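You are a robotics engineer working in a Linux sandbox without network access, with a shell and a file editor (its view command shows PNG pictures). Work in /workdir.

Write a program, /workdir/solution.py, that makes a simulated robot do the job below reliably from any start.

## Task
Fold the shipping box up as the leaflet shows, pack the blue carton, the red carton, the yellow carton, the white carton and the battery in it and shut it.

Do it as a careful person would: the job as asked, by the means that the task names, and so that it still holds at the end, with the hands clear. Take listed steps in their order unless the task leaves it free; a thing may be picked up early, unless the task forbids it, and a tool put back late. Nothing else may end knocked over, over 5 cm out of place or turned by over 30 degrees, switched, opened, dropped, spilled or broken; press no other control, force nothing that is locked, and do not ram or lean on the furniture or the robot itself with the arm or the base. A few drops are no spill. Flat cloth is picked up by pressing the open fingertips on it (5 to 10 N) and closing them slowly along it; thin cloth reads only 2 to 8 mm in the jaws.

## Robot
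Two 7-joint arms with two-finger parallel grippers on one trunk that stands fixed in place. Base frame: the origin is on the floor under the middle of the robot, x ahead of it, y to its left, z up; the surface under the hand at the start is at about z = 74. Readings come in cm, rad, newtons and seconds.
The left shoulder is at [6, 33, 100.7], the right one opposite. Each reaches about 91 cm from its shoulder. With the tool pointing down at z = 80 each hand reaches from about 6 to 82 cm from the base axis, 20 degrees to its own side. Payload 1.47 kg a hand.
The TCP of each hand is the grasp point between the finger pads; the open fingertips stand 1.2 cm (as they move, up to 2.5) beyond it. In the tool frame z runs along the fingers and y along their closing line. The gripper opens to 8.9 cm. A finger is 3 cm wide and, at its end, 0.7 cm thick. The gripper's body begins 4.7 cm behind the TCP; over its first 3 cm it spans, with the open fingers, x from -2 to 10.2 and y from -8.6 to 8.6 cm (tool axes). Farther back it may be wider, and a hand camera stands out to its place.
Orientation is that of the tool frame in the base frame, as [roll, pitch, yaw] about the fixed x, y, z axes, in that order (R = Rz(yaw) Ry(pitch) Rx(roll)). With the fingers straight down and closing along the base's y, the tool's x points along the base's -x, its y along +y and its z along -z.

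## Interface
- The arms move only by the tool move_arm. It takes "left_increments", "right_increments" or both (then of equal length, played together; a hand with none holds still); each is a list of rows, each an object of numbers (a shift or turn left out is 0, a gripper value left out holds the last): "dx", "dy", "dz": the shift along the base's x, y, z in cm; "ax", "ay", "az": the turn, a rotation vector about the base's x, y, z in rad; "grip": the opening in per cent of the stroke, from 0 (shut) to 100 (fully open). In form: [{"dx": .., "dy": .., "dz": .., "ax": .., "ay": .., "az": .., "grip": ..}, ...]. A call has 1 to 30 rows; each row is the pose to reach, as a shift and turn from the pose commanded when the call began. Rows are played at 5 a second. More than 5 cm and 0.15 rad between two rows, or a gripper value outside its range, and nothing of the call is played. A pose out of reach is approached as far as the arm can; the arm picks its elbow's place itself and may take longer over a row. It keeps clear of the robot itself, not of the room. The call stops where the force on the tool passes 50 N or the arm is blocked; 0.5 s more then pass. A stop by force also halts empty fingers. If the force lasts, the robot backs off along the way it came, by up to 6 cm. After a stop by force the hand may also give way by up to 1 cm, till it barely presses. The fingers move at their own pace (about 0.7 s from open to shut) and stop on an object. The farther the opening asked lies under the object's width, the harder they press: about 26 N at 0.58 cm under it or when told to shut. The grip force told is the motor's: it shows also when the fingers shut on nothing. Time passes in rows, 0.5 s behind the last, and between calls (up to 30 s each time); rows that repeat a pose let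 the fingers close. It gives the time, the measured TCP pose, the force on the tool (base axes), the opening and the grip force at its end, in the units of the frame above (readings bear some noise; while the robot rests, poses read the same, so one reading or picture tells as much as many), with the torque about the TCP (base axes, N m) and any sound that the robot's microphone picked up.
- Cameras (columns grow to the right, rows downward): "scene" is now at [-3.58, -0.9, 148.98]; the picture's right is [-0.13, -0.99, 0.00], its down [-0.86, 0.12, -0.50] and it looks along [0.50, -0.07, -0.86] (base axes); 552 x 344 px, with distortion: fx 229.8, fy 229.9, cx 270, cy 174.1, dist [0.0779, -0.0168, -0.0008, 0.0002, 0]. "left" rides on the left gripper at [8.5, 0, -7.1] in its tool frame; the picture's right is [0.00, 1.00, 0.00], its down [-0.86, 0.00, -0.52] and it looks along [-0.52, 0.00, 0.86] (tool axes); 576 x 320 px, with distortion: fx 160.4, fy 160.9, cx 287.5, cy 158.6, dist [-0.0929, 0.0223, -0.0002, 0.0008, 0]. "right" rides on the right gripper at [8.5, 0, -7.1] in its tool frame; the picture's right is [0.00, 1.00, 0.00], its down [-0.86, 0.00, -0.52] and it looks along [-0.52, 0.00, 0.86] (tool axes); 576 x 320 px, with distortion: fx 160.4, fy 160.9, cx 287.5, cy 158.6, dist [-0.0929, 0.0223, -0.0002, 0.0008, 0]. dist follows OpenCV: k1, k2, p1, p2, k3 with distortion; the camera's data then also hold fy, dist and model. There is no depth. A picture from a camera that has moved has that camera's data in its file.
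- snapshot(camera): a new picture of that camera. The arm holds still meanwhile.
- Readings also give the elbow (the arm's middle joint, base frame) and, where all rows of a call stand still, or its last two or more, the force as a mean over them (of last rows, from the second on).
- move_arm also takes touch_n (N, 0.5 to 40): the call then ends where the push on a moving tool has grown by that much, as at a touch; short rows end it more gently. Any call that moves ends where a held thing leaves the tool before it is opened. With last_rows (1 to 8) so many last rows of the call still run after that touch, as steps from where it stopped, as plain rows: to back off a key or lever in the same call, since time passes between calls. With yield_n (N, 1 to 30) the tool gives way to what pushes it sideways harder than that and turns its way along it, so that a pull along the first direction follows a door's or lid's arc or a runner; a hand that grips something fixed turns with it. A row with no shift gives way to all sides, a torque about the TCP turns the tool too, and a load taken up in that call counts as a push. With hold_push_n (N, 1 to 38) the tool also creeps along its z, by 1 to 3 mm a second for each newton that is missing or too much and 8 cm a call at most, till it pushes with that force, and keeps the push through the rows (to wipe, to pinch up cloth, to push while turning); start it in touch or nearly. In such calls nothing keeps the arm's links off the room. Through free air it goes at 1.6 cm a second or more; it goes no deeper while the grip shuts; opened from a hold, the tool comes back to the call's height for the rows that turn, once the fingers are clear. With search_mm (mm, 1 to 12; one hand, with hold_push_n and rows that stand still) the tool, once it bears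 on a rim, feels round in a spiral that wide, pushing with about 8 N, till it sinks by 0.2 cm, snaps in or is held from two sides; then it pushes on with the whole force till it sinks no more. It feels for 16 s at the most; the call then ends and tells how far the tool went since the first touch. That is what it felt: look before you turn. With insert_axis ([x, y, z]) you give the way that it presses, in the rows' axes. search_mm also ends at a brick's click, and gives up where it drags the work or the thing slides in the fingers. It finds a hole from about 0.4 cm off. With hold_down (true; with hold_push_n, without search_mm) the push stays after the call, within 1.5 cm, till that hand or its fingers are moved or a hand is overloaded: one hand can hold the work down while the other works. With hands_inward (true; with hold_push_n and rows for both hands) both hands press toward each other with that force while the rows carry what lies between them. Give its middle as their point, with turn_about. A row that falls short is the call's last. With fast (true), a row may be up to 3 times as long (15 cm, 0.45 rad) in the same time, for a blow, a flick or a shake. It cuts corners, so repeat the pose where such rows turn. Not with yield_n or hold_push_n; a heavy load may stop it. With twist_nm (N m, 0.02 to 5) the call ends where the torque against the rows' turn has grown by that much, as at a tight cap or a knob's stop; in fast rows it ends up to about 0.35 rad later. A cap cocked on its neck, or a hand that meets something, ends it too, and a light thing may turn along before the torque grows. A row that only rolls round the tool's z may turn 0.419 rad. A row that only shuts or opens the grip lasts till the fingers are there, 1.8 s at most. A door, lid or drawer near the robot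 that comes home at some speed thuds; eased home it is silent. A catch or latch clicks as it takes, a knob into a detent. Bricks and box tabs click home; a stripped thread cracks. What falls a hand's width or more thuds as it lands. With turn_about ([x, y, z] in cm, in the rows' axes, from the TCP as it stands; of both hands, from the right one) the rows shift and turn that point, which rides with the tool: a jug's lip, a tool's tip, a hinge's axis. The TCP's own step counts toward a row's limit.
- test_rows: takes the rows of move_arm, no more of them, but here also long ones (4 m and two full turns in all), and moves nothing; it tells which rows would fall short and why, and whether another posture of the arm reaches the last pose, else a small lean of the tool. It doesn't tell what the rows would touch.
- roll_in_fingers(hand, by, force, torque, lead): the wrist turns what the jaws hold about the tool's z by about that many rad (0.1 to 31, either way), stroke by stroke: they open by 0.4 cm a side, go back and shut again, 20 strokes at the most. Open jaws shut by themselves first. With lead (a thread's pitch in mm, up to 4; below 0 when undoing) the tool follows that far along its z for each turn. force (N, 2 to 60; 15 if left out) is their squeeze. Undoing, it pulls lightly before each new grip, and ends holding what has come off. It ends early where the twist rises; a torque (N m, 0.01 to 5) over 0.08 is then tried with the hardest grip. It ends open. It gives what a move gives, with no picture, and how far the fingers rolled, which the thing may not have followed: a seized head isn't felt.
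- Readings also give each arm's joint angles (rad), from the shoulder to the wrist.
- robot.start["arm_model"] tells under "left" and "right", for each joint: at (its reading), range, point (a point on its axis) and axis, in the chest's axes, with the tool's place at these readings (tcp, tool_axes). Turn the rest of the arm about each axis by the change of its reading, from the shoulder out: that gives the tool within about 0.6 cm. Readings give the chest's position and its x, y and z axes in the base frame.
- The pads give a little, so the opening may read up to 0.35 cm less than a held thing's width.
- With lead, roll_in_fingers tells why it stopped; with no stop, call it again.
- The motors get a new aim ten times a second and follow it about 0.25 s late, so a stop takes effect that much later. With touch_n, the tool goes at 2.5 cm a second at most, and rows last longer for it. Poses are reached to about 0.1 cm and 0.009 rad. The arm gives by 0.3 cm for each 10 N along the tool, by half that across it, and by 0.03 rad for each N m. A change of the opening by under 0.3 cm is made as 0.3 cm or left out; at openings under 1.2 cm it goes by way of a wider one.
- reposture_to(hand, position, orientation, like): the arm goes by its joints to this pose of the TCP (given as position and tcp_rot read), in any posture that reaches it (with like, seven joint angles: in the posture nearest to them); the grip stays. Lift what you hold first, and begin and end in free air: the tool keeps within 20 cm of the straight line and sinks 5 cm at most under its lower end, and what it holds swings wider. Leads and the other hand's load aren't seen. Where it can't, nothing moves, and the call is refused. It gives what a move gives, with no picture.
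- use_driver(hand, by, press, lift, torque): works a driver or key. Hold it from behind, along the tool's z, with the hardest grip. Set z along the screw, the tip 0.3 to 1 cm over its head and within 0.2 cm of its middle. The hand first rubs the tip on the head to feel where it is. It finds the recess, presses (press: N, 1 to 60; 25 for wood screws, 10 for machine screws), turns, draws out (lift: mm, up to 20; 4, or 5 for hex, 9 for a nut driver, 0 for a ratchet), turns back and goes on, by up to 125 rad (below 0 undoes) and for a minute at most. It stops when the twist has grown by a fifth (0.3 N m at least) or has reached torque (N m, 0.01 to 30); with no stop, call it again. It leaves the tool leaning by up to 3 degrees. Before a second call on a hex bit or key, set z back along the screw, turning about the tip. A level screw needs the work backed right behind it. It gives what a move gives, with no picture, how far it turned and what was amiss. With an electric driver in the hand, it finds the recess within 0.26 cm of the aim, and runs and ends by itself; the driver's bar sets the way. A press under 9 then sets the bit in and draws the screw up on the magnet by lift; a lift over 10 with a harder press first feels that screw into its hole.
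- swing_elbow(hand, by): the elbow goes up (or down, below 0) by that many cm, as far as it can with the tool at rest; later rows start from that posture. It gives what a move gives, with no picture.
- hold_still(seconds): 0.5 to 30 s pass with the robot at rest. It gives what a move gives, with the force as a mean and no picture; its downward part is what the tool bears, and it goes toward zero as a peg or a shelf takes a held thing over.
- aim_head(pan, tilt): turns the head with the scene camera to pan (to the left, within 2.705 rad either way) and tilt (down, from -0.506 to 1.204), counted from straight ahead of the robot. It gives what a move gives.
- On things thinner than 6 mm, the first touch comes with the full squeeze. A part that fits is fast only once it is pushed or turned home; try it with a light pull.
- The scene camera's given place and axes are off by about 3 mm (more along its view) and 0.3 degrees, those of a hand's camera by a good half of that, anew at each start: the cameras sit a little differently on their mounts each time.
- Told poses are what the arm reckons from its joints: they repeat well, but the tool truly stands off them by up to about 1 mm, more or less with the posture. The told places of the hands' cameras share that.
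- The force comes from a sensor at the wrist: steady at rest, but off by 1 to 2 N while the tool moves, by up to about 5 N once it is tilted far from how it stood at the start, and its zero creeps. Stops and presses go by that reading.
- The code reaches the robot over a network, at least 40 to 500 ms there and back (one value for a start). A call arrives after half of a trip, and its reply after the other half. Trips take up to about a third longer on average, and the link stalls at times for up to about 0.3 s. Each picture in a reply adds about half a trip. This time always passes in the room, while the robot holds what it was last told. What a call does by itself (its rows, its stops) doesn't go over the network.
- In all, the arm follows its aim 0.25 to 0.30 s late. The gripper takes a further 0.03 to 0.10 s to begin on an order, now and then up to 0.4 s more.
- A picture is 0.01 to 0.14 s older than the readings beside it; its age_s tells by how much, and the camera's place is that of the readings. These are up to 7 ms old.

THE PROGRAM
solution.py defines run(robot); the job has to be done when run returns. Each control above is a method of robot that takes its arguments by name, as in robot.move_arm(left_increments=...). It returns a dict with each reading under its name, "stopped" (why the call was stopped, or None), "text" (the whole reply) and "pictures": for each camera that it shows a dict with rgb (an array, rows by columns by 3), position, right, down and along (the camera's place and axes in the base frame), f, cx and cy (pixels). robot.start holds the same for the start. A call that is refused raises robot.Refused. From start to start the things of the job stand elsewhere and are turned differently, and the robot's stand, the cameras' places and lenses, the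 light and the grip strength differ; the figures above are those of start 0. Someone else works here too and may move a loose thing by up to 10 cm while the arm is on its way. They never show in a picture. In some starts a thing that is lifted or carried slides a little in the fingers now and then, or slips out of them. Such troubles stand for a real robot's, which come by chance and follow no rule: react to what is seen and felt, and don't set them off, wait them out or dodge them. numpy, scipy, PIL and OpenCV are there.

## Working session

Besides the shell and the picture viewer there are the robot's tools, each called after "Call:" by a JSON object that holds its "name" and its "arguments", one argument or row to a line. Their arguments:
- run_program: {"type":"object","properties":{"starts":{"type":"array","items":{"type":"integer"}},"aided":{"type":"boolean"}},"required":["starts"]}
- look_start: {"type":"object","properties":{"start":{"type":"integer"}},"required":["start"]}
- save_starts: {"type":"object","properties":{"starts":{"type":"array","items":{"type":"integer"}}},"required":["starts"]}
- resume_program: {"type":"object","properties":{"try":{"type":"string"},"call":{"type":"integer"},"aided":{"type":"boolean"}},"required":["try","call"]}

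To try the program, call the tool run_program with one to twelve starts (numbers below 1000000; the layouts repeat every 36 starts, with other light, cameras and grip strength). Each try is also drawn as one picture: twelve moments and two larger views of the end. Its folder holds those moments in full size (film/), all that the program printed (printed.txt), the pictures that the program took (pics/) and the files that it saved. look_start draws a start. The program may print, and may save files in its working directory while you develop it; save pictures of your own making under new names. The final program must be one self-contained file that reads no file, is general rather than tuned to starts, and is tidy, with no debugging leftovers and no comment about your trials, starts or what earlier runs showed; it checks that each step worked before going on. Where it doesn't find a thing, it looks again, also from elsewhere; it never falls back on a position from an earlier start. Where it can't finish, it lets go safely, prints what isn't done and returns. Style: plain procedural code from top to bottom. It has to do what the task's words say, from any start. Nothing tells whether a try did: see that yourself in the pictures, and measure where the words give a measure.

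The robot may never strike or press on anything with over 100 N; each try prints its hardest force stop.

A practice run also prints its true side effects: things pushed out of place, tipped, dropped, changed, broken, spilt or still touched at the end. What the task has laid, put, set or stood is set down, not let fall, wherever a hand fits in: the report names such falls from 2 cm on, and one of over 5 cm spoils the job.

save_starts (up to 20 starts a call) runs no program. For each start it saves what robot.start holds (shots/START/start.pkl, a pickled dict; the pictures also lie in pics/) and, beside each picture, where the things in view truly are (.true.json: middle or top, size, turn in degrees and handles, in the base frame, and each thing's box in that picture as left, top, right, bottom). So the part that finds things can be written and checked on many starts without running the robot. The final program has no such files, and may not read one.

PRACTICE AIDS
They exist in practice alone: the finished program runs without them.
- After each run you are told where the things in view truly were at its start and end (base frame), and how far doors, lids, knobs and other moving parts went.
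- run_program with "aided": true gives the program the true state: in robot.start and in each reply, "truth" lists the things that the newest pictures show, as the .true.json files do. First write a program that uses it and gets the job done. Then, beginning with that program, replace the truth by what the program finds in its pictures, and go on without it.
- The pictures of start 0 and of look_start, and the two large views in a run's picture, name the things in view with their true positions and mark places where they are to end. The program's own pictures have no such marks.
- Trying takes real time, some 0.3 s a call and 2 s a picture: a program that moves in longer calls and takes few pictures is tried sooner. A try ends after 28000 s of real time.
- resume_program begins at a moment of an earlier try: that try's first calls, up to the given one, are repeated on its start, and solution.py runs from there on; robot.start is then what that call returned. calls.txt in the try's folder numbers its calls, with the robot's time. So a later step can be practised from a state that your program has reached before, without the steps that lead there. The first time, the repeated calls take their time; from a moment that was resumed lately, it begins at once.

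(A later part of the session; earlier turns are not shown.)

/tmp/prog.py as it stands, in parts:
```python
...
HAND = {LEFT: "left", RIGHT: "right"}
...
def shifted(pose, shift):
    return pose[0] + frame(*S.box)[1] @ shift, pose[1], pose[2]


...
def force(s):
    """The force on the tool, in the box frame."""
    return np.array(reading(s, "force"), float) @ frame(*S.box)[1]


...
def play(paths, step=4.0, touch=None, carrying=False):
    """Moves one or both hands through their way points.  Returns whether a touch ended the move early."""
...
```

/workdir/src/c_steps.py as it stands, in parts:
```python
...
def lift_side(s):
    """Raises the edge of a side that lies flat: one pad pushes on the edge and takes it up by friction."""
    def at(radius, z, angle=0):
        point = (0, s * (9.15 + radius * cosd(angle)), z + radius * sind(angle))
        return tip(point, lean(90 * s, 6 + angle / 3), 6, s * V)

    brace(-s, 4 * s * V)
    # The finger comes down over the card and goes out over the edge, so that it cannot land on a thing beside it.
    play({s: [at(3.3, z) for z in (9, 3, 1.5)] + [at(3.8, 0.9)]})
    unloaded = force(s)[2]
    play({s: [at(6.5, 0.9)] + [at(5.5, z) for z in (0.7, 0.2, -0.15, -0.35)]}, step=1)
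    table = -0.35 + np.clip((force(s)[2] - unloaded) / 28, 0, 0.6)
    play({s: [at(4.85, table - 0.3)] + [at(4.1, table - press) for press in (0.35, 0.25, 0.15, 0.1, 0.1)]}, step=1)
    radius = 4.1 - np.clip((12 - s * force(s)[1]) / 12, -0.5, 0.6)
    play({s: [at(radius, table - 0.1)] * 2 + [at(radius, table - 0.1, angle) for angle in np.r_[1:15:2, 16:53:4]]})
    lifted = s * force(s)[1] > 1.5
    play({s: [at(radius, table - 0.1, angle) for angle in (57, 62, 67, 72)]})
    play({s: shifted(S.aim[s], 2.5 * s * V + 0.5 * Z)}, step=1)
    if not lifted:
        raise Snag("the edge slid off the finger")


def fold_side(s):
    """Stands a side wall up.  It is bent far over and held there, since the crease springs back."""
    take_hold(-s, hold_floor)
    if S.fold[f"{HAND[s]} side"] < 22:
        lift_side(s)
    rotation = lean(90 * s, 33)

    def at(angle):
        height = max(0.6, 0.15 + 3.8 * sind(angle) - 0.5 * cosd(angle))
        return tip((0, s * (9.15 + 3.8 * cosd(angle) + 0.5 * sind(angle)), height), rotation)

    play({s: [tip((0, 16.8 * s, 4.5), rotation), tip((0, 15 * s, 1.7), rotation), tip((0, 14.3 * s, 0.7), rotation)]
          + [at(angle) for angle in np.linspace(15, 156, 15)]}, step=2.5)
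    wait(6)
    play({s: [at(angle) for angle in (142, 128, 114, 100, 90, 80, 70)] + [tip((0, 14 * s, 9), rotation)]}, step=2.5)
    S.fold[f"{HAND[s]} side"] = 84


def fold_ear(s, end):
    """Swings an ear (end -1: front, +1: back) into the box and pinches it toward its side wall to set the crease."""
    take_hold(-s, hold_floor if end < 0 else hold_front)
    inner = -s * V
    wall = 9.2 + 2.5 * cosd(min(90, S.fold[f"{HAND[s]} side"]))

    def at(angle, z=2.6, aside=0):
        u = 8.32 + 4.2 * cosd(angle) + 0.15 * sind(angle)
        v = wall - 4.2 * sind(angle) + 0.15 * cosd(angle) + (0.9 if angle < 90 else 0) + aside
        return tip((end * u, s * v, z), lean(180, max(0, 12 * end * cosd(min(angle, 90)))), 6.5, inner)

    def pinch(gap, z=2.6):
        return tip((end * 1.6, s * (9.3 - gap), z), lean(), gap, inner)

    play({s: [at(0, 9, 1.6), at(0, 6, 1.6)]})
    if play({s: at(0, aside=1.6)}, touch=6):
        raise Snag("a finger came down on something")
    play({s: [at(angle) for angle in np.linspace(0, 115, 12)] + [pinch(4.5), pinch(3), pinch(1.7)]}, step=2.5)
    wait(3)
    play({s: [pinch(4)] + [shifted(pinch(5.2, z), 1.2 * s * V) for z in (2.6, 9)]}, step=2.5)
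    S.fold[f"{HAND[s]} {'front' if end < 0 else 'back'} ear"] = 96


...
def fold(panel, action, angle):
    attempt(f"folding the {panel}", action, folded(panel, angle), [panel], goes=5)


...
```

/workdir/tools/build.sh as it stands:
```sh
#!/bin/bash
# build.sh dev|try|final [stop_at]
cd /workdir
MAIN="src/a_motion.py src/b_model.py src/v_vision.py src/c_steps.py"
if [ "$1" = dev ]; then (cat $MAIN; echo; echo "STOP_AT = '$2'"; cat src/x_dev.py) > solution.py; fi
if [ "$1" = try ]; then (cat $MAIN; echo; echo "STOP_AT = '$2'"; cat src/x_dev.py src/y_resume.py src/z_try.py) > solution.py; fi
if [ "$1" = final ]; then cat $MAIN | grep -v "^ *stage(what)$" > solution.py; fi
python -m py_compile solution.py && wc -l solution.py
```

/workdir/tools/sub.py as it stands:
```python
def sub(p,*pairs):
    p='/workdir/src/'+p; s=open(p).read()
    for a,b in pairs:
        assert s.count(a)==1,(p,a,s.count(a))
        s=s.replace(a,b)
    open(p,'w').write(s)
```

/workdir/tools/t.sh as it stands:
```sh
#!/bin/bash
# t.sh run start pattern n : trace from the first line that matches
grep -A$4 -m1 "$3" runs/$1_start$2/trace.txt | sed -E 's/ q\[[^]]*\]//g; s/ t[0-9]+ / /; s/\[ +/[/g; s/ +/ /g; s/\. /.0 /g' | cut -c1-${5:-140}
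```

```bash
cd /workdir; for s in 2 16; do tools/t.sh 070 $s "folding the .* side" 62 170; echo; done | cut -c1-170
```

```text
# == folding the right side (call 19, t=35)
c20 hold_floor/839 [1.5 1.7 7.0 ] g0.00 F[-0.3 0.1 0.0 ] | [-8.9 -19.0 17.0 ] g0.00 F[-0.1 0.5 -0.3]
c21 hold_floor/840 [1.6 1.8 0.5] g0.00 F[-0.3 1.1 2.2] | [-8.9 -19.0 17.0 ] g0.00 F[-0.3 0.3 -0.3]
c22 brace/833 [1.5 1.8 0.3] g0.00 F[-3.2 10.1 29.8] | [-8.9 -19.0 17.0 ] g0.00 F[0.2 0.2 -0.3]
c23 brace/833 [1.5 1.8 0.4] g0.00 F[1.0 -2.2 18.8] | [-8.9 -19.0 17.0 ] g0.00 F[-0.2 0.2 -0.3]
c24 brace/833 [1.5 1.8 0.3] g0.00 F[-1.7 4.6 31.8] | [-8.9 -19.0 17.0 ] g0.00 F[-0.0 0.1 -0.4]
# L3 box 40.9 -1.2 28 err -0.01 0.02 -0.1
c27 brace/833 [1.5 1.9 0.4] g0.00 F[0.5 1.0 24.3] | [-9.0 -18.9 17.0 ] g0.00 F[0.1 0.3 -0.5]
c28 brace/833 [1.5 1.8 0.4] g0.00 F[-0.6 4.3 27.9] | [-9.0 -18.9 17.0 ] g0.00 F[-0.1 0.3 -0.2]
c29 lift_side/971 [1.5 1.8 0.4] g0.00 F[-0.9 4.8 28.4] | [-0.1 -10.0 1.2] g6.03 F[-0.2 0.3 0.1]
c30 lift_side/973 [1.5 1.8 0.4] g0.00 F[-0.4 4.2 27.8] | [0.0 -11.8 0.3] g6.12 F[-3.4 -1.3 6.3]
c31 lift_side/975 [1.5 1.8 0.4] g0.00 F[-0.7 4.4 28.1] | [0.1 -10.8 0.4] g6.21 F[0.3 -7.5 3.4]
c32 lift_side/977 [1.5 1.9 0.4] g0.00 F[-0.8 5.2 28.5] | [0.1 -9.8 4.3] g6.33 F[-3.2 -14.1 6.1]
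c33 lift_side/979 [1.5 1.9 0.3] g0.00 F[-1.8 6.0 30.0 ] | [0.1 -8.0 4.9] g6.15 F[2.0 -2.8 -0.1]
c34 lift_side/980 [1.5 1.9 0.4] g0.00 F[-0.9 5.2 28.5] | [-0.1 -10.2 5.3] g6.03 F[0.6 0.5 -0.4]
c35 fold_side/996 [1.5 1.9 0.3] g0.00 F[-0.6 4.6 27.9] | [0.0 -6.3 2.7] g0.00 F[-3.6 -6.0 9.5]
c36 fold_side/998 [1.5 1.9 0.3] g0.00 F[-0.7 4.5 28.0 ] | [0.1 -6.1 2.5] g0.00 F[-2.1 -4.6 6.2]
c37 fold_side/999 [1.5 1.9 0.4] g0.00 F[-0.5 4.4 27.6] | [-0.0 -14.0 9.] g0.00 F[0.1 0.2 -0.5]
c38 park/264 [1.5 1.9 0.4] g0.00 F[-0.5 4.1 27.8] | [-9.0 -19.0 17.] g0.00 F[-0.1 0.2 -0.4]
# L4 box 40.9 -1.2 28 err 0.01 -0.02 0.0 rs=83
# == folding the left side (call 40, t=88)
c41 let_go/893 [1.2 2.3 6.9] g0.00 F[-0.2 0.2 -0.1] | [-9.0 -19.0 17.] g0.00 F[-0.2 0.3 -0.3]
c42 park/264 [10.7 18.0 17.0 ] g0.00 F[0.1 0.3 -0.2] | [-9.0 -19.0 17.] g0.00 F[-0.2 0.2 -0.5]
# L5 box 40.8 -1.2 28 err 0.05 -0.06 0.1 rs=84
c46 hold_floor/839 [10.8 18.0 17.0 ] g0.00 F[-0.6 0.1 0.1] | [1.6 -1.8 6.9] g0.00 F[-0.2 0.1 -0.4]
c47 hold_floor/840 [10.8 18.0 17.0 ] g0.00 F[-0.5 0.4 0.2] | [1.6 -1.9 0.5] g0.00 F[-0.7 -0.3 2.1]
c48 brace/833 [10.8 18.0 17.0 ] g0.00 F[-0.6 0.3 0.1] | [1.7 -1.9 0.3] g0.00 F[-10.3 -0.3 27.3]
c49 brace/833 [10.8 18.0 17.0 ] g0.00 F[-0.4 0.5 0.0 ] | [1.7 -1.8 0.3] g0.00 F[0.7 1.3 22.3]
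c50 brace/833 [10.8 18.0 17.0 ] g0.00 F[-0.3 0.4 0.0 ] | [1.7 -1.8 0.3] g0.00 F[-1.8 -0.2 26.9]
# L6 box 40.9 -1.1 28 err 0.08 -0.06 0.1 rs=80
c53 brace/833 [10.6 17.9 17.0 ] g0.00 F[-0.3 0.3 0.0 ] | [1.6 -1.9 0.3] g0.00 F[-0.5 -2.4 26.6]
c54 lift_side/971 [-0.1 10.0 1.2] g6.03 F[-0.3 0.4 0.0 ] | [1.6 -1.9 0.3] g0.00 F[-0.4 -2.3 26.3]
c55 lift_side/973 [-0.0 11.7 0.3] g6.15 F[-1.3 3.0 9.5] | [1.5 -1.9 0.3] g0.00 F[-0.1 -2.1 26.2]
c56 lift_side/975 [0.0 10.7 0.3] g6.24 F[0.3 9.5 8.6] | [1.5 -1.9 0.3] g0.00 F[-0.0 -2.1 26.2]
c57 lift_side/977 [-0.0 10.1 3.5] g6.39 F[-0.2 18.6 5.1] | [1.5 -2.0 0.3] g0.00 F[-0.9 -4.9 26.2]
# NOTE c58 lift_side: stopped in row 4 (right hand): the force on the tool passed its limit at 50 N (the readings are from after the stop)
c58 lift_side/979 [0.1 9.1 4.5] g6.03 F[-1.8 0.4 0.0 ] | [1.6 -2.4 0.4] g0.00 F[-2.5 -0.7 6.7]
# folding the left side: stopped in row 4 (right hand): the force on the tool passed its limit at 50 N (the readings are from after the stop); the commanded pose is now t
c59 back_off/1586 [-0.0 13.6 13.0 ] g8.04 F[-0.6 0.8 0.0 ] | [1.7 -2.4 0.4] g0.00 F[-1.3 0.3 3.9]
c60 back_off/1586 [-0.0 13.6 13.0 ] g8.04 F[-0.5 0.4 0.0 ] | [1.5 -6.1 8.5] g0.00 F[0.1 0.2 -0.5]
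c61 park/264 [10.8 18.1 17.0 ] g0.00 F[-0.6 0.4 -0.2] | [-9.2 -19.0 17.2] g0.00 F[-0.1 0.4 -0.5]
c62 recover/1569 [10.8 18.1 17.0 ] g0.00 F[-0.7 0.4 -0.2] | [-9.0 -18.9 17.0 ] g0.00 F[0.2 0.4 -0.2]
# L7 box 41.4 -2.0 28 err -0.06 0.00 0.4 rs=81
# == folding the left side (call 65, t=134)
c66 hold_floor/839 [10.8 19.1 17.0 ] g0.00 F[-0.5 0.4 -0.1] | [1.5 -1.8 7.0 ] g0.00 F[0.2 -0.0 -0.5]
c67 hold_floor/840 [10.8 19.1 17.0 ] g0.00 F[-0.5 0.4 -0.2] | [1.5 -1.9 0.5] g0.00 F[-0.2 0.1 2.2]
c68 brace/833 [10.7 19.1 17.0 ] g0.00 F[-0.5 0.4 -0.2] | [1.6 -1.9 0.3] g0.00 F[-10.7 -2.2 28.0 ]
c69 brace/833 [10.8 19.1 17.0 ] g0.00 F[-0.5 0.4 -0.2] | [1.6 -1.9 0.3] g0.00 F[1.0 0.7 20.7]
c70 brace/833 [10.7 19.1 17.0 ] g0.00 F[-0.5 0.3 -0.2] | [1.6 -1.9 0.3] g0.00 F[-3.6 -0.9 29.1]
# L8 box 41.6 -2.1 29 err 0.01 -0.09 -0.1 rs=82
c73 brace/833 [10.8 19.2 17.0 ] g0.00 F[-0.6 0.3 -0.4] | [1.5 -1.7 0.3] g0.00 F[2.7 -1.9 23.4]
c74 brace/833 [10.8 19.2 17.0 ] g0.00 F[-0.6 0.4 -0.3] | [1.5 -1.7 0.3] g0.00 F[-3.2 -3.8 28.9]
c75 brace/833 [10.8 19.2 17.0 ] g0.00 F[-0.6 0.3 -0.2] | [1.5 -1.7 0.3] g0.00 F[1.6 -3.7 25.4]
c76 lift_side/971 [-0.0 10.0 1.3] g6.00 F[-0.8 -0.1 0.8] | [1.5 -1.7 0.3] g0.00 F[1.9 -3.6 25.3]
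c77 lift_side/973 [-0.1 11.7 0.3] g6.15 F[-3.3 5.0 12.4] | [1.4 -1.7 0.3] g0.00 F[2.4 -3.6 25.3]
c78 lift_side/975 [0.0 10.7 0.4] g6.21 F[-0.7 10.3 5.8] | [1.4 -1.7 0.3] g0.00 F[2.4 -3.9 24.9]
c79 lift_side/977 [-0.1 9.1 4.2] g6.09 F[-1.0 5.0 0.4] | [1.4 -1.7 0.3] g0.00 F[1.7 -3.8 25.6]
c80 lift_side/979 [0.0 8.1 5.1] g6.09 F[-0.4 4.8 0.5] | [1.4 -1.7 0.3] g0.00 F[1.7 -3.4 25.9]
c81 lift_side/980 [-0.1 10.3 5.7] g6.00 F[-0.9 0.5 -0.2] | [1.4 -1.7 0.3] g0.00 F[2.1 -3.7 25.5]
c82 fold_side/996 [-0.0 6.1 2.5] g0.00 F[-2.7 11.4 14.2] | [1.4 -1.7 0.3] g0.00 F[2.1 -3.4 25.7]
c83 fold_side/998 [-0.0 6.0 2.3] g0.00 F[-2.1 7.2 7.8] | [1.4 -1.7 0.3] g0.00 F[1.9 -3.8 25.4]
c84 fold_side/999 [-0.0 14.0 9.] g0.00 F[-0.7 0.5 -0.2] | [1.4 -1.7 0.3] g0.00 F[0.9 -3.6 25.5]
c85 park/264 [11.1 17.9 17.1] g0.00 F[-0.7 0.3 -0.3] | [1.4 -1.7 0.3] g0.00 F[0.6 -2.9 25.8]

# == folding the left side (call 19, t=30)
c20 hold_floor/839 [-1.9 20.9 17.0 ] g0.00 F[-0.1 -0.1 1.0 ] | [1.5 -1.8 7.0 ] g0.00 F[0.2 -0.1 0.4]
c21 hold_floor/840 [-1.9 20.9 17.0 ] g0.00 F[-0.2 0.1 1.0 ] | [1.6 -1.8 0.5] g0.00 F[-0.3 -0.2 1.9]
c22 brace/833 [-2.0 20.9 17.0 ] g0.00 F[0.0 -0.1 1.0 ] | [1.6 -1.7 0.3] g0.00 F[-9.6 -2.2 23.4]
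c23 brace/833 [-2.0 20.9 17.0 ] g0.00 F[0.0 0.0 0.9] | [1.6 -1.7 0.3] g0.00 F[-0.8 -0.1 21.9]
c24 brace/833 [-2.0 20.9 17.0 ] g0.00 F[0.0 -0.1 1.1] | [1.6 -1.7 0.3] g0.00 F[-1.2 -0.4 26.1]
# L3 box 61.2 -19.6 -8 err 0.02 -0.05 0.0
c27 brace/833 [-2.1 20.9 17.0 ] g0.00 F[-0.1 0.1 0.9] | [1.5 -1.7 0.3] g0.00 F[-1.7 -1.6 26.7]
c28 lift_side/971 [-0.1 10.0 1.2] g6.00 F[-0.1 0.2 -0.2] | [1.5 -1.7 0.3] g0.00 F[-0.8 -2.6 26.4]
c29 lift_side/973 [-0.0 11.6 0.3] g6.04 F[-1.1 0.7 5.2] | [1.5 -1.7 0.3] g0.00 F[-0.5 -2.4 26.0 ]
c30 lift_side/975 [0.1 10.9 0.3] g6.16 F[-0.9 7.3 5.0 ] | [1.5 -1.7 0.3] g0.00 F[-0.6 -2.3 25.9]
c31 lift_side/977 [0.3 10.0 3.9] g6.28 F[-4.0 14.1 4.8] | [1.5 -1.9 0.3] g0.00 F[-0.5 -3.3 26.0 ]
c32 lift_side/979 [0.2 8.1 5.0 ] g6.12 F[0.2 5.8 4.7] | [1.5 -1.9 0.3] g0.00 F[-1.9 -3.8 26.9]
c33 lift_side/980 [-0.0 10.2 5.3] g5.96 F[-1.1 0.0 -0.1] | [1.5 -1.9 0.3] g0.00 F[-1.1 -3.7 26.4]
c34 fold_side/996 [0.1 6.1 2.8] g0.00 F[-3.9 7.2 5.7] | [1.5 -1.9 0.3] g0.00 F[-1.1 -3.7 26.3]
c35 fold_side/998 [0.1 6.0 2.7] g0.00 F[-2.8 5.5 4.4] | [1.5 -1.9 0.3] g0.00 F[-1.1 -3.6 26.2]
c36 fold_side/999 [0.0 14.0 9.] g0.00 F[-1.3 -0.1 -0.1] | [1.5 -1.9 0.3] g0.00 F[-1.1 -3.6 26.5]
c37 park/264 [-1.9 20.9 16.9] g0.00 F[0.4 -0.2 1.1] | [1.6 -1.9 0.3] g0.00 F[-1.0 -3.4 26.2]
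# L4 box 61.3 -19.8 -8 err 0.06 -0.10 -0.2 ls=82
# == folding the right side (call 39, t=74)
c40 let_go/893 [-2.0 21.0 16.9] g0.00 F[-0.0 0.1 0.9] | [0.6 -1.6 6.5] g0.00 F[-0.2 -0.0 0.4]
c41 park/264 [-2.0 21.0 16.9] g0.00 F[0.1 0.0 1.2] | [3.9 -20.7 17.0 ] g0.00 F[-0.3 -0.0 0.1]
# L5 box 60.9 -19.7 -8 err 0.02 -0.09 -0.4 ls=82
c45 hold_floor/839 [1.5 1.8 7.1] g0.00 F[-0.9 0.1 -0.2] | [4.4 -20.7 17.0 ] g0.00 F[-0.3 0.1 0.1]
c46 hold_floor/840 [1.6 1.9 0.4] g0.00 F[-0.2 0.3 1.0 ] | [4.3 -20.7 17.0 ] g0.00 F[-0.4 0.0 0.2]
c47 brace/833 [1.7 1.8 0.3] g0.00 F[-5.1 2.7 15.6] | [4.3 -20.7 17.0 ] g0.00 F[-0.4 0.0 0.3]
c48 brace/833 [1.7 1.8 0.3] g0.00 F[-3.7 1.9 20.8] | [4.3 -20.7 17.0 ] g0.00 F[-0.4 0.0 0.2]
c49 brace/833 [1.7 1.8 0.3] g0.00 F[-0.6 -0.6 22.9] | [4.3 -20.7 17.0 ] g0.00 F[-0.4 0.0 0.2]
# L6 box 61.1 -19.8 -8 err 0.02 -0.01 -0.4 ls=83
c52 brace/833 [1.5 1.9 0.3] g0.00 F[-4.6 5.2 26.3] | [4.1 -20.6 17.0 ] g0.00 F[-0.4 0.1 0.1]
c53 brace/833 [1.5 1.9 0.3] g0.00 F[1.6 1.3 24.9] | [4.1 -20.6 17.0 ] g0.00 F[-0.4 0.0 0.2]
c54 brace/833 [1.5 1.9 0.3] g0.00 F[-2.4 5.6 27.9] | [4.1 -20.6 17.0 ] g0.00 F[-0.3 0.1 0.5]
c55 lift_side/971 [1.5 1.9 0.3] g0.00 F[-2.5 5.7 28.1] | [-0.1 -9.9 1.2] g6.04 F[-0.3 -0.0 0.0 ]
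c56 lift_side/973 [1.5 1.9 0.3] g0.00 F[-2.2 5.0 27.7] | [0.0 -11.8 0.3] g6.12 F[-2.5 -1.4 6.2]
c57 lift_side/975 [1.5 1.9 0.3] g0.00 F[-1.9 5.2 27.6] | [0.1 -10.8 0.3] g6.20 F[-1.9 -6.5 6.2]
c58 lift_side/977 [1.5 1.9 0.3] g0.00 F[-2.1 5.4 27.8] | [0.1 -10.0 4.0 ] g6.33 F[-3.0 -14.5 5.3]
c59 lift_side/979 [1.5 1.9 0.3] g0.00 F[-2.3 5.7 27.9] | [0.1 -9.0 5.5] g6.33 F[-7.4 -15.7 14.8]
c60 lift_side/980 [1.5 1.9 0.3] g0.00 F[-2.8 5.8 27.8] | [-0.0 -10.2 5.3] g6.04 F[-0.3 -0.0 0.1]
c61 fold_side/996 [1.5 1.9 0.3] g0.00 F[-2.1 5.2 27.6] | [-0.0 -6.4 2.6] g0.00 F[-5.8 -6.7 9.0 ]
c62 fold_side/998 [1.5 1.9 0.3] g0.00 F[-1.8 5.4 27.7] | [0.0 -6.3 2.5] g0.00 F[-3.7 -5.7 6.2]
c63 fold_side/999 [1.5 1.9 0.3] g0.00 F[-2.1 5.4 27.8] | [-0.0 -14.0 9.] g0.00 F[0.0 0.0 0.2]
c64 park/264 [1.5 1.9 0.3] g0.00 F[-2.1 5.2 27.7] | [4.1 -20.6 17.1] g0.00 F[-0.3 0.1 0.0 ]
# L7 box 61.1 -19.9 -8 err 0.01 -0.11 -0.2 ls=82 rs=83
# == folding the right front ear (call 66, t=123)
c67 fold_ear/1017 [1.5 2.0 0.3] g0.00 F[-1.8 4.9 27.5] | [-12.5 -15.4 5.9] g6.52 F[-0.3 0.2 0.2]
c68 fold_ear/1018 [1.5 2.0 0.3] g0.00 F[-2.1 5.2 27.8] | [-12.5 -15.4 2.5] g6.52 F[-0.1 0.2 0.4]
c69 fold_ear/1020 [1.6 1.9 0.3] g0.00 F[-1.8 4.9 27.6] | [-1.5 -8.5 2.5] g1.48 F[0.2 -0.4 -0.8]
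c70 fold_ear/1021 [1.6 1.9 0.3] g0.00 F[-1.2 4.3 27.4] | [-1.5 -8.5 2.5] g1.48 F[0.6 -0.4 -0.5]
c71 fold_ear/1022 [1.6 1.9 0.3] g0.00 F[-0.8 4.1 27.2] | [-1.6 -7.9 9.0 ] g5.20 F[-0.3 0.2 -0.1]
c72 park/264 [1.6 1.9 0.3] g0.00 F[-1.0 4.1 27.6] | [4.1 -20.7 16.9] g0.00 F[-0.2 0.1 0.0 ]
# L8 box 61.2 -19.9 -8 err 0.08 -0.14 -0.1 ls=82 rs=77
# == folding the left front ear (call 74, t=142)
c75 let_go/893 [0.5 2.1 5.5] g0.00 F[-0.8 -0.1 -0.5] | [4.0 -20.6 16.9] g0.00 F[-0.2 0.1 0.0 ]
c76 park/264 [-2.0 20.8 17.0 ] g0.00 F[-0.1 -0.3 1.1] | [4.0 -20.6 16.9] g0.00 F[-0.5 -0.1 0.2]
# L9 box 60.6 -19.7 -8 err 0.05 -0.04 -0.1 ls=81 rs=76
c80 hold_floor/839 [-1.4 20.7 17.0 ] g0.00 F[0.0 -0.3 0.8] | [1.4 -1.9 7.0 ] g0.00 F[-0.2 -0.0 0.4]
c81 hold_floor/840 [-1.4 20.7 17.0 ] g0.00 F[-0.2 -0.3 0.9] | [1.6 -1.8 0.5] g0.00 F[0.7 0.2 2.1]
c82 brace/833 [-1.5 20.7 17.0 ] g0.00 F[0.1 -0.2 0.9] | [1.6 -1.8 0.3] g0.00 F[-9.6 -3.2 24.3]
c83 brace/833 [-1.5 20.8 17.0 ] g0.00 F[0.2 -0.4 0.8] | [1.6 -1.8 0.3] g0.00 F[0.1 0.0 22.5]
c84 brace/833 [-1.5 20.8 17.0 ] g0.00 F[-0.0 -0.4 1.0 ] | [1.6 -1.8 0.3] g0.00 F[-1.2 -0.7 25.8]
# L10 box 60.8 -19.7 -8 err 0.06 -0.11 -0.1 ls=82 rs=75
c87 fold_ear/1017 [-12.5 15.5 6.1] g6.48 F[0.0 -0.2 0.0 ] | [1.5 -1.9 0.3] g0.00 F[-1.3 -0.6 26.0 ]
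c88 fold_ear/1018 [-12.6 15.5 2.5] g6.48 F[0.2 -0.2 0.1] | [1.5 -1.9 0.3] g0.00 F[-1.1 -0.5 25.9]
```

```bash
cd /workdir/tools; cat > /tmp/e.py <<'E'
from sub import sub
sub('c_steps.py',
('''    radius = 4.1 - np.clip((12 - s * force(s)[1]) / 12, -0.5, 0.6)
    play({s: [at(radius, table - 0.1)] * 2 + [at(radius, table - 0.1, angle) for angle in np.r_[1:15:2, 16:53:4]]})
    lifted = s * force(s)[1] > 1.5
    play({s: [at(radius, table - 0.1, angle) for angle in (57, 62, 67, 72)]})
''','''    squeeze = 0.75 + np.clip((12 - s * force(s)[1]) / 12, -0.5, 0.6)

    def rising(angle):
        """The push is eased on the way up, where it runs along the finger and the arm gives less."""
        return at(4.85 - squeeze * np.interp(angle, [10, 35, 50, 72], [1, 0.6, 0.4, 0.2]), table - 0.1, angle)

    play({s: [rising(angle) for angle in np.r_[0, 0, 1:15:2, 16:53:4]]})
    lifted = s * force(s)[1] > 1.2
    play({s: [rising(angle) for angle in (57, 62, 67, 72)]})
'''),
('np.linspace(15, 156, 15)','np.linspace(15, 151, 15)'),
('(142, 128, 114, 100, 90, 80, 70)','(139, 127, 114, 100, 90, 80, 70)'),
('S.fold[f"{HAND[s]} side"] = 84','S.fold[f"{HAND[s]} side"] = 82'),
('''    play({s: [pinch(4)] + [shifted(pinch(5.2, z), 1.2 * s * V) for z in (2.6, 9)]}, step=2.5)
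''','''    # The ear slips off the inner finger while the outer one still backs the side wall.
    play({s: [pinch(3.6), shifted(pinch(4), -2.4 * end * U)]
          + [shifted(pinch(4, z), 1.2 * s * V - 2.4 * end * U) for z in (2.6, 9)]}, step=2.5)
'''))
E
PYTHONPATH=. python /tmp/e.py; cd ..; tools/build.sh dev "drawing the box near"
```

```text
1794 solution.py
```

Call:
{"name": "run_program", "arguments": {
  "starts": [2,16,10,3,6],
  "aided": true
}}

```text
start 2: the program ran to its end; ended at 876 s after 405 calls; force stops 0; side effects: none; picture: runs/071_start2/film.png
truly, at the start (base frame, cm): shipping box middle [40.9, -1.1, 74.1], turned -62.0 degrees; carton middle [32.0, -26.2, 75.0], turned -22.0 degrees; shipping box inside top [41.0, -1.1, 74.3], turned -62.0 degrees; carton middle [44.6, 21.4, 75.0], turned 92.0 degrees; carton middle [69.6, -11.1, 74.9], turned -23.0 degrees; carton middle [59.2, 27.4, 75.0], turned 130.0 degrees; battery middle [31.7, 31.3, 74.8], turned 120.0 degrees; polish bottle middle [39.2, 37.0, 78.4], turned -90.0 degrees; oil bottle middle [39.2, 43.5, 77.8], turned -90.0 degrees; duster middle [54.8, 41.1, 76.0], its own corners [[48.4, 48.3, 76.8], [53.5, 40.3, 74.1], [51.9, 35.9, 75.9], [60.0, 49.0, 74.1]], 26% lying open; lube bottle middle [39.2, 49.5, 77.0], turned -90.0 degrees; pick tin middle [32.2, 40.5, 75.4], turned -90.0 degrees; shipping box left lid wing middle [52.6, 17.0, 74.1], turned to 0.0 degrees (shut 90.0, open 0.0); shipping box right side middle [46.3, -11.4, 74.1], turned to 0.0 degrees (shut 90.0, open 0.0); shipping box right back ear middle [54.7, -6.9, 74.1], turned to 0.0 degrees (shut 90.0, open 0.0); fret eraser middle [32.2, 48.5, 75.5], turned 0.0 degrees
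truly, at the end (base frame, cm): shipping box inside top [42.6, -0.1, 74.3], turned -90.0 degrees; shipping box left lid wing middle [42.6, 8.6, 76.9], turned to 87.9 degrees (shut 90.0, open 0.0); shipping box right lid wing middle [42.6, -8.9, 76.9], turned to 87.9 degrees (shut 90.0, open 0.0); shipping box left side middle [42.4, 9.0, 76.6], turned to 90.4 degrees (shut 90.0, open 0.0); shipping box right side middle [42.4, -9.3, 76.6], turned to 90.2 degrees (shut 90.0, open 0.0); polish bottle middle [39.2, 37.0, 78.4], turned -90.0 degrees; shipping box lid middle [42.8, -0.1, 78.7], turned to 91.2 degrees (shut 90.0, open 0.0); shipping box wall top middle [35.6, -0.1, 79.0], turned to 74.2 degrees (shut 90.0, open 0.0); shipping box inner wall middle [35.9, -0.1, 76.8], turned to 104.7 degrees (shut 90.0, open 0.0); shipping box back wall middle [49.5, -0.1, 76.6], turned to 90.6 degrees (shut 90.0, open 0.0); oil bottle middle [39.2, 43.5, 77.8], turned -90.0 degrees; shipping box front wall middle [35.2, -0.1, 76.6], turned to 89.7 degrees (shut 90.0, open 0.0); pick tin middle [32.2, 40.5, 75.4], turned -90.0 degrees; duster middle [54.8, 41.1, 76.0], its own corners [[48.4, 48.3, 76.8], [53.5, 40.3, 74.1], [51.9, 35.9, 75.9], [60.0, 49.0, 74.1]], 26% lying open; lube bottle middle [39.2, 49.5, 77.0], turned -90.0 degrees; fret eraser middle [32.2, 48.5, 75.5], turned 0.0 degrees
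truly, parts that move: shipping box left lid wing turns from 90 (shut) to 0 (open) degrees: 0 at the start, 0 to 103.6 on the way, 87.9 at the end; shipping box right side turns from 90 (shut) to 0 (open) degrees: 0 at the start, 0 to 140 on the way, 90.2 at the end; shipping box right back ear turns from 90 (shut) to 0 (open) degrees: 0 at the start, -11.3 to 167.4 on the way, 96.2 at the end; shipping box left back ear turns from 90 (shut) to 0 (open) degrees: 0 at the start, -14.4 to 166.1 on the way, 95.8 at the end; shipping box left side turns from 90 (shut) to 0 (open) degrees: 0 at the start, 0 to 141.5 on the way, 90.4 at the end; shipping box back wall turns from 90 (shut) to 0 (open) degrees: -0 at the start, -1.3 to 90.7 on the way, 90.6 at the end; shipping box lid turns from 90 (shut) to 0 (open) degrees: -0 at the start, -2.2 to 91.2 on the way, 91.2 at the end; shipping box left front ear turns from 90 (shut) to 0 (open) degrees: -0 at the start, -14.4 to 166.4 on the way, 89.6 at the end
Done: the box is folded, packed and shut.

start 16: the program ran to its end; ended at 261 s after 143 calls; force stops 0; side effects: none; picture: runs/071_start16/film.png
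truly, at the start (base frame, cm): shipping box middle [61.1, -19.6, 74.1], turned -98.0 degrees; carton middle [47.2, -36.5, 75.0], turned -163.0 degrees; shipping box inside top [61.3, -19.6, 74.3], turned -98.0 degrees; carton middle [58.4, 5.7, 75.0], turned -1.0 degrees; carton middle [64.0, -38.1, 74.9], turned -13.0 degrees; carton middle [62.8, 16.4, 75.0], turned -34.0 degrees; battery middle [72.4, 9.0, 74.8], turned -35.0 degrees; shipping box inner wall middle [46.2, -17.5, 74.1], turned to 0.0 degrees (shut 90.0, open 0.0); shipping box right front ear middle [49.8, -29.7, 74.1], turned to -0.0 degrees (shut 90.0, open 0.0); shipping box wall top middle [48.9, -17.9, 74.1], turned to -0.0 degrees (shut 90.0, open 0.0); shipping box front wall middle [51.6, -18.3, 74.1], turned to -0.0 degrees (shut 90.0, open 0.0); shipping box left front ear middle [53.1, -6.8, 74.1], turned to -0.0 degrees (shut 90.0, open 0.0); polish bottle middle [49.2, 27.0, 78.4], turned -90.0 degrees; shipping box right side middle [59.5, -31.1, 74.1], turned to 0.0 degrees (shut 90.0, open 0.0); pick tin middle [42.2, 30.5, 75.4], turned -90.0 degrees; shipping box left side middle [62.7, -8.1, 74.1], turned to 0.0 degrees (shut 90.0, open 0.0)
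truly, at the end (base frame, cm): shipping box middle [60.4, -19.7, 74.2], turned -98.0 degrees; carton middle [47.2, -36.5, 75.0], turned -163.0 degrees; shipping box inside top [60.5, -19.7, 74.3], turned -98.0 degrees; carton middle [58.4, 5.7, 75.0], turned -1.0 degrees; carton middle [64.0, -38.1, 74.9], turned -13.0 degrees; carton middle [62.8, 16.4, 75.0], turned -34.0 degrees; battery middle [72.4, 9.0, 74.8], turned -35.0 degrees; shipping box left side middle [61.7, -10.6, 76.6], turned to 89.1 degrees (shut 90.0, open 0.0); shipping box right side middle [59.1, -28.7, 76.6], turned to 91.6 degrees (shut 90.0, open 0.0); shipping box right back ear middle [68.5, -30.1, 76.6], turned to -0.8 degrees (shut 90.0, open 0.0); shipping box left back ear middle [71.1, -11.9, 76.6], turned to -0.9 degrees (shut 90.0, open 0.0); shipping box wall top middle [53.6, -18.8, 79.0], turned to 84.8 degrees (shut 90.0, open 0.0); shipping box inner wall middle [54.0, -18.8, 76.7], turned to 94.3 degrees (shut 90.0, open 0.0); shipping box right lid wing middle [77.6, -32.8, 74.2], turned to 0.9 degrees (shut 90.0, open 0.0); shipping box front wall middle [53.3, -18.7, 76.6], turned to 89.4 degrees (shut 90.0, open 0.0); shipping box back wall middle [69.9, -21.1, 74.2], turned to -0.1 degrees (shut 90.0, open 0.0)
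truly, parts that move: shipping box inner wall turns from 90 (shut) to 0 (open) degrees: 0 at the start, 0 to 131 on the way, 94.3 at the end; shipping box right front ear turns from 90 (shut) to 0 (open) degrees: -0 at the start, -11 to 167.1 on the way, 89.6 at the end; shipping box wall top turns from 90 (shut) to 0 (open) degrees: -0 at the start, -0 to 85.8 on the way, 84.8 at the end; shipping box front wall turns from 90 (shut) to 0 (open) degrees: -0 at the start, -0 to 91.2 on the way, 89.4 at the end; shipping box left front ear turns from 90 (shut) to 0 (open) degrees: -0 at the start, -8.7 to 168.6 on the way, 89.6 at the end; shipping box right side turns from 90 (shut) to 0 (open) degrees: 0 at the start, 0 to 139.8 on the way, 91.6 at the end; shipping box left side turns from 90 (shut) to 0 (open) degrees: 0 at the start, 0 to 138.7 on the way, 89.1 at the end; shipping box left back ear turns from 90 (shut) to 0 (open) degrees: 0 at the start, -8.7 to 0.1 on the way, -0.9 at the end
Not finished: CRASH KeyError('test over')

start 10: the program ran to its end; ended at 262 s after 143 calls; force stops 0; side effects: none; picture: runs/071_start10/film.png
truly, at the start (base frame, cm): shipping box middle [51.7, -1.0, 74.1], turned -110.0 degrees; carton middle [41.9, -18.8, 75.0], turned 76.0 degrees; shipping box inside top [51.9, -1.1, 74.3], turned -110.0 degrees; carton middle [76.1, 14.9, 75.0], turned 180.0 degrees; carton middle [87.3, -12.9, 74.9], turned 63.0 degrees; carton middle [85.4, 14.4, 75.0], turned 25.0 degrees; battery middle [63.2, 22.3, 74.8], turned 58.0 degrees; shipping box left front ear middle [46.4, 13.2, 74.1], turned to -0.0 degrees (shut 90.0, open 0.0); shipping box left side middle [55.6, 9.9, 74.1], turned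 to 0.0 degrees (shut 90.0, open 0.0); polish bottle middle [49.2, 37.0, 78.4], turned -90.0 degrees; shipping box front wall middle [42.7, 2.2, 74.1], turned to -0.0 degrees (shut 90.0, open 0.0); shipping box wall top middle [40.1, 3.1, 74.1], turned to -0.0 degrees (shut 90.0, open 0.0); shipping box inner wall middle [37.6, 4.0, 74.1], turned to -0.0 degrees (shut 90.0, open 0.0); shipping box right side middle [47.9, -11.9, 74.1], turned to 0.0 degrees (shut 90.0, open 0.0); shipping box right front ear middle [38.7, -8.6, 74.1], turned to -0.0 degrees (shut 90.0, open 0.0); pick tin middle [42.2, 40.5, 75.4], turned -90.0 degrees
truly, at the end (base frame, cm): shipping box middle [51.4, -1.2, 74.2], turned -109.0 degrees; carton middle [41.9, -18.8, 75.0], turned 76.0 degrees; shipping box inside top [51.6, -1.2, 74.3], turned -109.0 degrees; carton middle [76.1, 14.9, 75.0], turned 180.0 degrees; carton middle [87.3, -12.9, 74.9], turned 63.0 degrees; carton middle [85.4, 14.4, 75.0], turned 25.0 degrees; battery middle [63.2, 22.3, 74.8], turned 58.0 degrees; shipping box right back ear middle [57.4, -12.9, 76.6], turned to -0.8 degrees (shut 90.0, open 0.0); shipping box left side middle [54.5, 7.5, 76.6], turned to 89.1 degrees (shut 90.0, open 0.0); shipping box right side middle [48.4, -9.8, 76.6], turned to 91.3 degrees (shut 90.0, open 0.0); polish bottle middle [49.2, 37.0, 78.4], turned -90.0 degrees; shipping box right lid wing middle [65.8, -17.3, 74.2], turned to 0.7 degrees (shut 90.0, open 0.0); shipping box wall top middle [45.0, 1.1, 79.0], turned to 85.7 degrees (shut 90.0, open 0.0); shipping box left back ear middle [63.5, 4.4, 76.6], turned to -0.7 degrees (shut 90.0, open 0.0); shipping box inner wall middle [45.3, 1.0, 76.6], turned to 93.4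 degrees (shut 90.0, open 0.0); shipping box front wall middle [44.6, 1.2, 76.6], turned to 89.4 degrees (shut 90.0, open 0.0)
truly, parts that move: shipping box left front ear turns from 90 (shut) to 0 (open) degrees: -0 at the start, -10.3 to 168.7 on the way, 89.6 at the end; shipping box left side turns from 90 (shut) to 0 (open) degrees: 0 at the start, 0 to 139.5 on the way, 89.1 at the end; shipping box front wall turns from 90 (shut) to 0 (open) degrees: -0 at the start, -0 to 91.2 on the way, 89.4 at the end; shipping box wall top turns from 90 (shut) to 0 (open) degrees: -0 at the start, -0 to 86.9 on the way, 85.7 at the end; shipping box inner wall turns from 90 (shut) to 0 (open) degrees: -0 at the start, -0 to 127.1 on the way, 93.4 at the end; shipping box right side turns from 90 (shut) to 0 (open) degrees: 0 at the start, 0 to 141.3 on the way, 91.3 at the end; shipping box right front ear turns from 90 (shut) to 0 (open) degrees: -0 at the start, -14.1 to 167.7 on the way, 89.6 at the end; shipping box left back ear turns from 90 (shut) to 0 (open) degrees: 0 at the start, -10.3 to 0.1 on the way, -0.7 at the end
Not finished: CRASH KeyError('test over')

start 3: the program ran to its end; ended at 264 s after 137 calls; force stops 0; side effects: none; picture: runs/071_start3/film.png
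truly, at the start (base frame, cm): shipping box middle [48.2, -8.1, 74.1], turned -99.0 degrees; carton middle [56.0, -26.7, 75.0], turned 4.0 degrees; shipping box inside top [48.3, -8.1, 74.3], turned -99.0 degrees; carton middle [42.1, 18.5, 75.0], turned 32.0 degrees; carton middle [42.7, -28.3, 74.9], turned -96.0 degrees; carton middle [62.8, 13.5, 75.0], turned 139.0 degrees; battery middle [70.1, 9.9, 74.8], turned 95.0 degrees; shipping box left front ear middle [40.4, 4.9, 74.1], turned to -0.0 degrees (shut 90.0, open 0.0); shipping box left side middle [50.0, 3.3, 74.1], turned to 0.0 degrees (shut 90.0, open 0.0); polish bottle middle [44.2, 32.0, 78.4], turned -90.0 degrees; shipping box left back ear middle [59.4, 1.8, 74.1], turned to 0.0 degrees (shut 90.0, open 0.0); shipping box front wall middle [38.7, -6.5, 74.1], turned to -0.0 degrees (shut 90.0, open 0.0); shipping box wall top middle [36.0, -6.1, 74.1], turned to -0.0 degrees (shut 90.0, open 0.0); shipping box right front ear middle [36.7, -17.9, 74.1], turned to -0.0 degrees (shut 90.0, open 0.0); shipping box right side middle [46.3, -19.5, 74.1], turned to 0.0 degrees (shut 90.0, open 0.0); shipping box inner wall middle [33.3, -5.7, 74.1], turned to 0.0 degrees (shut 90.0, open 0.0)
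truly, at the end (base frame, cm): shipping box middle [47.9, -8.1, 74.2], turned -99.0 degrees; carton middle [56.0, -26.7, 75.0], turned 4.0 degrees; shipping box inside top [48.1, -8.1, 74.3], turned -99.0 degrees; carton middle [42.1, 18.5, 75.0], turned 32.0 degrees; carton middle [42.7, -28.3, 74.9], turned -96.0 degrees; carton middle [62.8, 13.5, 75.0], turned 139.0 degrees; battery middle [70.1, 9.9, 74.8], turned 95.0 degrees; shipping box right side middle [46.5, -17.1, 76.6], turned to 91.4 degrees (shut 90.0, open 0.0); shipping box left side middle [49.4, 1.0, 76.6], turned to 89.1 degrees (shut 90.0, open 0.0); shipping box right back ear middle [55.9, -18.6, 76.6], turned to -0.7 degrees (shut 90.0, open 0.0); shipping box left back ear middle [58.8, -0.5, 76.5], turned to -0.7 degrees (shut 90.0, open 0.0); polish bottle middle [44.2, 32.0, 78.4], turned -90.0 degrees; shipping box wall top middle [41.1, -7.0, 79.0], turned to 84.8 degrees (shut 90.0, open 0.0); shipping box right lid wing middle [64.9, -21.4, 74.2], turned to 0.8 degrees (shut 90.0, open 0.0); shipping box inner wall middle [41.5, -7.1, 76.7], turned to 94.3 degrees (shut 90.0, open 0.0); shipping box front wall middle [40.8, -7.0, 76.6], turned to 89.4 degrees (shut 90.0, open 0.0)
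truly, parts that move: shipping box left front ear turns from 90 (shut) to 0 (open) degrees: -0 at the start, -9.4 to 167.8 on the way, 89.6 at the end; shipping box left side turns from 90 (shut) to 0 (open) degrees: 0 at the start, 0 to 139 on the way, 89.1 at the end; shipping box left back ear turns from 90 (shut) to 0 (open) degrees: 0 at the start, -9.4 to 0.1 on the way, -0.7 at the end; shipping box front wall turns from 90 (shut) to 0 (open) degrees: -0 at the start, -0 to 91.3 on the way, 89.4 at the end; shipping box wall top turns from 90 (shut) to 0 (open) degrees: -0 at the start, -0 to 85.9 on the way, 84.8 at the end; shipping box right front ear turns from 90 (shut) to 0 (open) degrees: -0 at the start, -14.1 to 166.4 on the way, 89.6 at the end; shipping box right side turns from 90 (shut) to 0 (open) degrees: 0 at the start, 0 to 141.3 on the way, 91.4 at the end; shipping box inner wall turns from 90 (shut) to 0 (open) degrees: 0 at the start, 0 to 124.4 on the way, 94.3 at the end
Not finished: CRASH KeyError('test over')

start 6: the program ran to its end; ended at 256 s after 139 calls; force stops 0; side effects: none; picture: runs/071_start6/film.png
truly, at the start (base frame, cm): shipping box middle [48.8, 7.7, 74.1], turned -100.0 degrees; carton middle [66.1, -21.3, 75.0], turned -172.0 degrees; shipping box inside top [49.0, 7.7, 74.3], turned -100.0 degrees; carton middle [53.9, 32.5, 75.0], turned -106.0 degrees; carton middle [43.7, -14.2, 74.9], turned -53.0 degrees; carton middle [65.7, 38.3, 75.0], turned -51.0 degrees; battery middle [63.5, 23.7, 74.8], turned 159.0 degrees; shipping box right side middle [46.9, -3.7, 74.1], turned to 0.0 degrees (shut 90.0, open 0.0); polish bottle middle [44.2, 47.0, 78.4], turned -90.0 degrees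; shipping box right front ear middle [37.3, -2.0, 74.1], turned to -0.0 degrees (shut 90.0, open 0.0); shipping box right back ear middle [56.3, -5.3, 74.1], turned to 0.0 degrees (shut 90.0, open 0.0); shipping box left side middle [50.8, 19.1, 74.1], turned to 0.0 degrees (shut 90.0, open 0.0); shipping box left front ear middle [41.2, 20.7, 74.1], turned to -0.0 degrees (shut 90.0, open 0.0); oil bottle middle [44.2, 53.5, 77.8], turned -90.0 degrees; shipping box left back ear middle [60.2, 17.5, 74.1], turned to 0.0 degrees (shut 90.0, open 0.0); duster middle [59.8, 51.1, 76.0], its own corners [[53.3, 58.3, 76.8], [58.5, 50.3, 74.1], [56.8, 45.9, 75.9], [65.0, 59.0, 74.1]], 26% lying open
truly, at the end (base frame, cm): shipping box middle [48.4, 7.6, 74.2], turned -100.0 degrees; carton middle [66.1, -21.3, 75.0], turned -172.0 degrees; shipping box inside top [48.6, 7.5, 74.3], turned -100.0 degrees; carton middle [53.9, 32.5, 75.0], turned -106.0 degrees; carton middle [43.7, -14.2, 74.9], turned -53.0 degrees; carton middle [65.7, 38.3, 75.0], turned -51.0 degrees; battery middle [63.5, 23.7, 74.8], turned 159.0 degrees; shipping box left side middle [50.0, 16.6, 76.6], turned to 89.1 degrees (shut 90.0, open 0.0); shipping box right side middle [46.8, -1.4, 76.6], turned to 91.4 degrees (shut 90.0, open 0.0); shipping box right back ear middle [56.2, -3.1, 76.6], turned to -0.9 degrees (shut 90.0, open 0.0); shipping box left back ear middle [59.4, 15.0, 76.6], turned to -0.8 degrees (shut 90.0, open 0.0); polish bottle middle [44.2, 47.0, 78.4], turned -90.0 degrees; shipping box wall top middle [41.6, 8.7, 79.0], turned to 85.7 degrees (shut 90.0, open 0.0); shipping box right lid wing middle [65.2, -6.1, 74.2], turned to 0.7 degrees (shut 90.0, open 0.0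); shipping box inner wall middle [42.0, 8.7, 76.6], turned to 93.4 degrees (shut 90.0, open 0.0); shipping box front wall middle [41.3, 8.8, 76.6], turned to 89.4 degrees (shut 90.0, open 0.0)
truly, parts that move: shipping box right side turns from 90 (shut) to 0 (open) degrees: 0 at the start, 0 to 140.4 on the way, 91.4 at the end; shipping box right front ear turns from 90 (shut) to 0 (open) degrees: -0 at the start, -12.2 to 167.8 on the way, 89.6 at the end; shipping box right back ear turns from 90 (shut) to 0 (open) degrees: 0 at the start, -12.1 to 0.1 on the way, -0.9 at the end; shipping box left side turns from 90 (shut) to 0 (open) degrees: 0 at the start, 0 to 140 on the way, 89.1 at the end; shipping box left front ear turns from 90 (shut) to 0 (open) degrees: -0 at the start, -11.3 to 166 on the way, 89.6 at the end; shipping box left back ear turns from 90 (shut) to 0 (open) degrees: 0 at the start, -11.3 to 0.1 on the way, -0.8 at the end; shipping box front wall turns from 90 (shut) to 0 (open) degrees: -0 at the start, -0 to 91.2 on the way, 89.4 at the end; shipping box wall top turns from 90 (shut) to 0 (open) degrees: -0 at the start, -0 to 86 on the way, 85.7 at the end
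Not finished: CRASH KeyError('test over')
```

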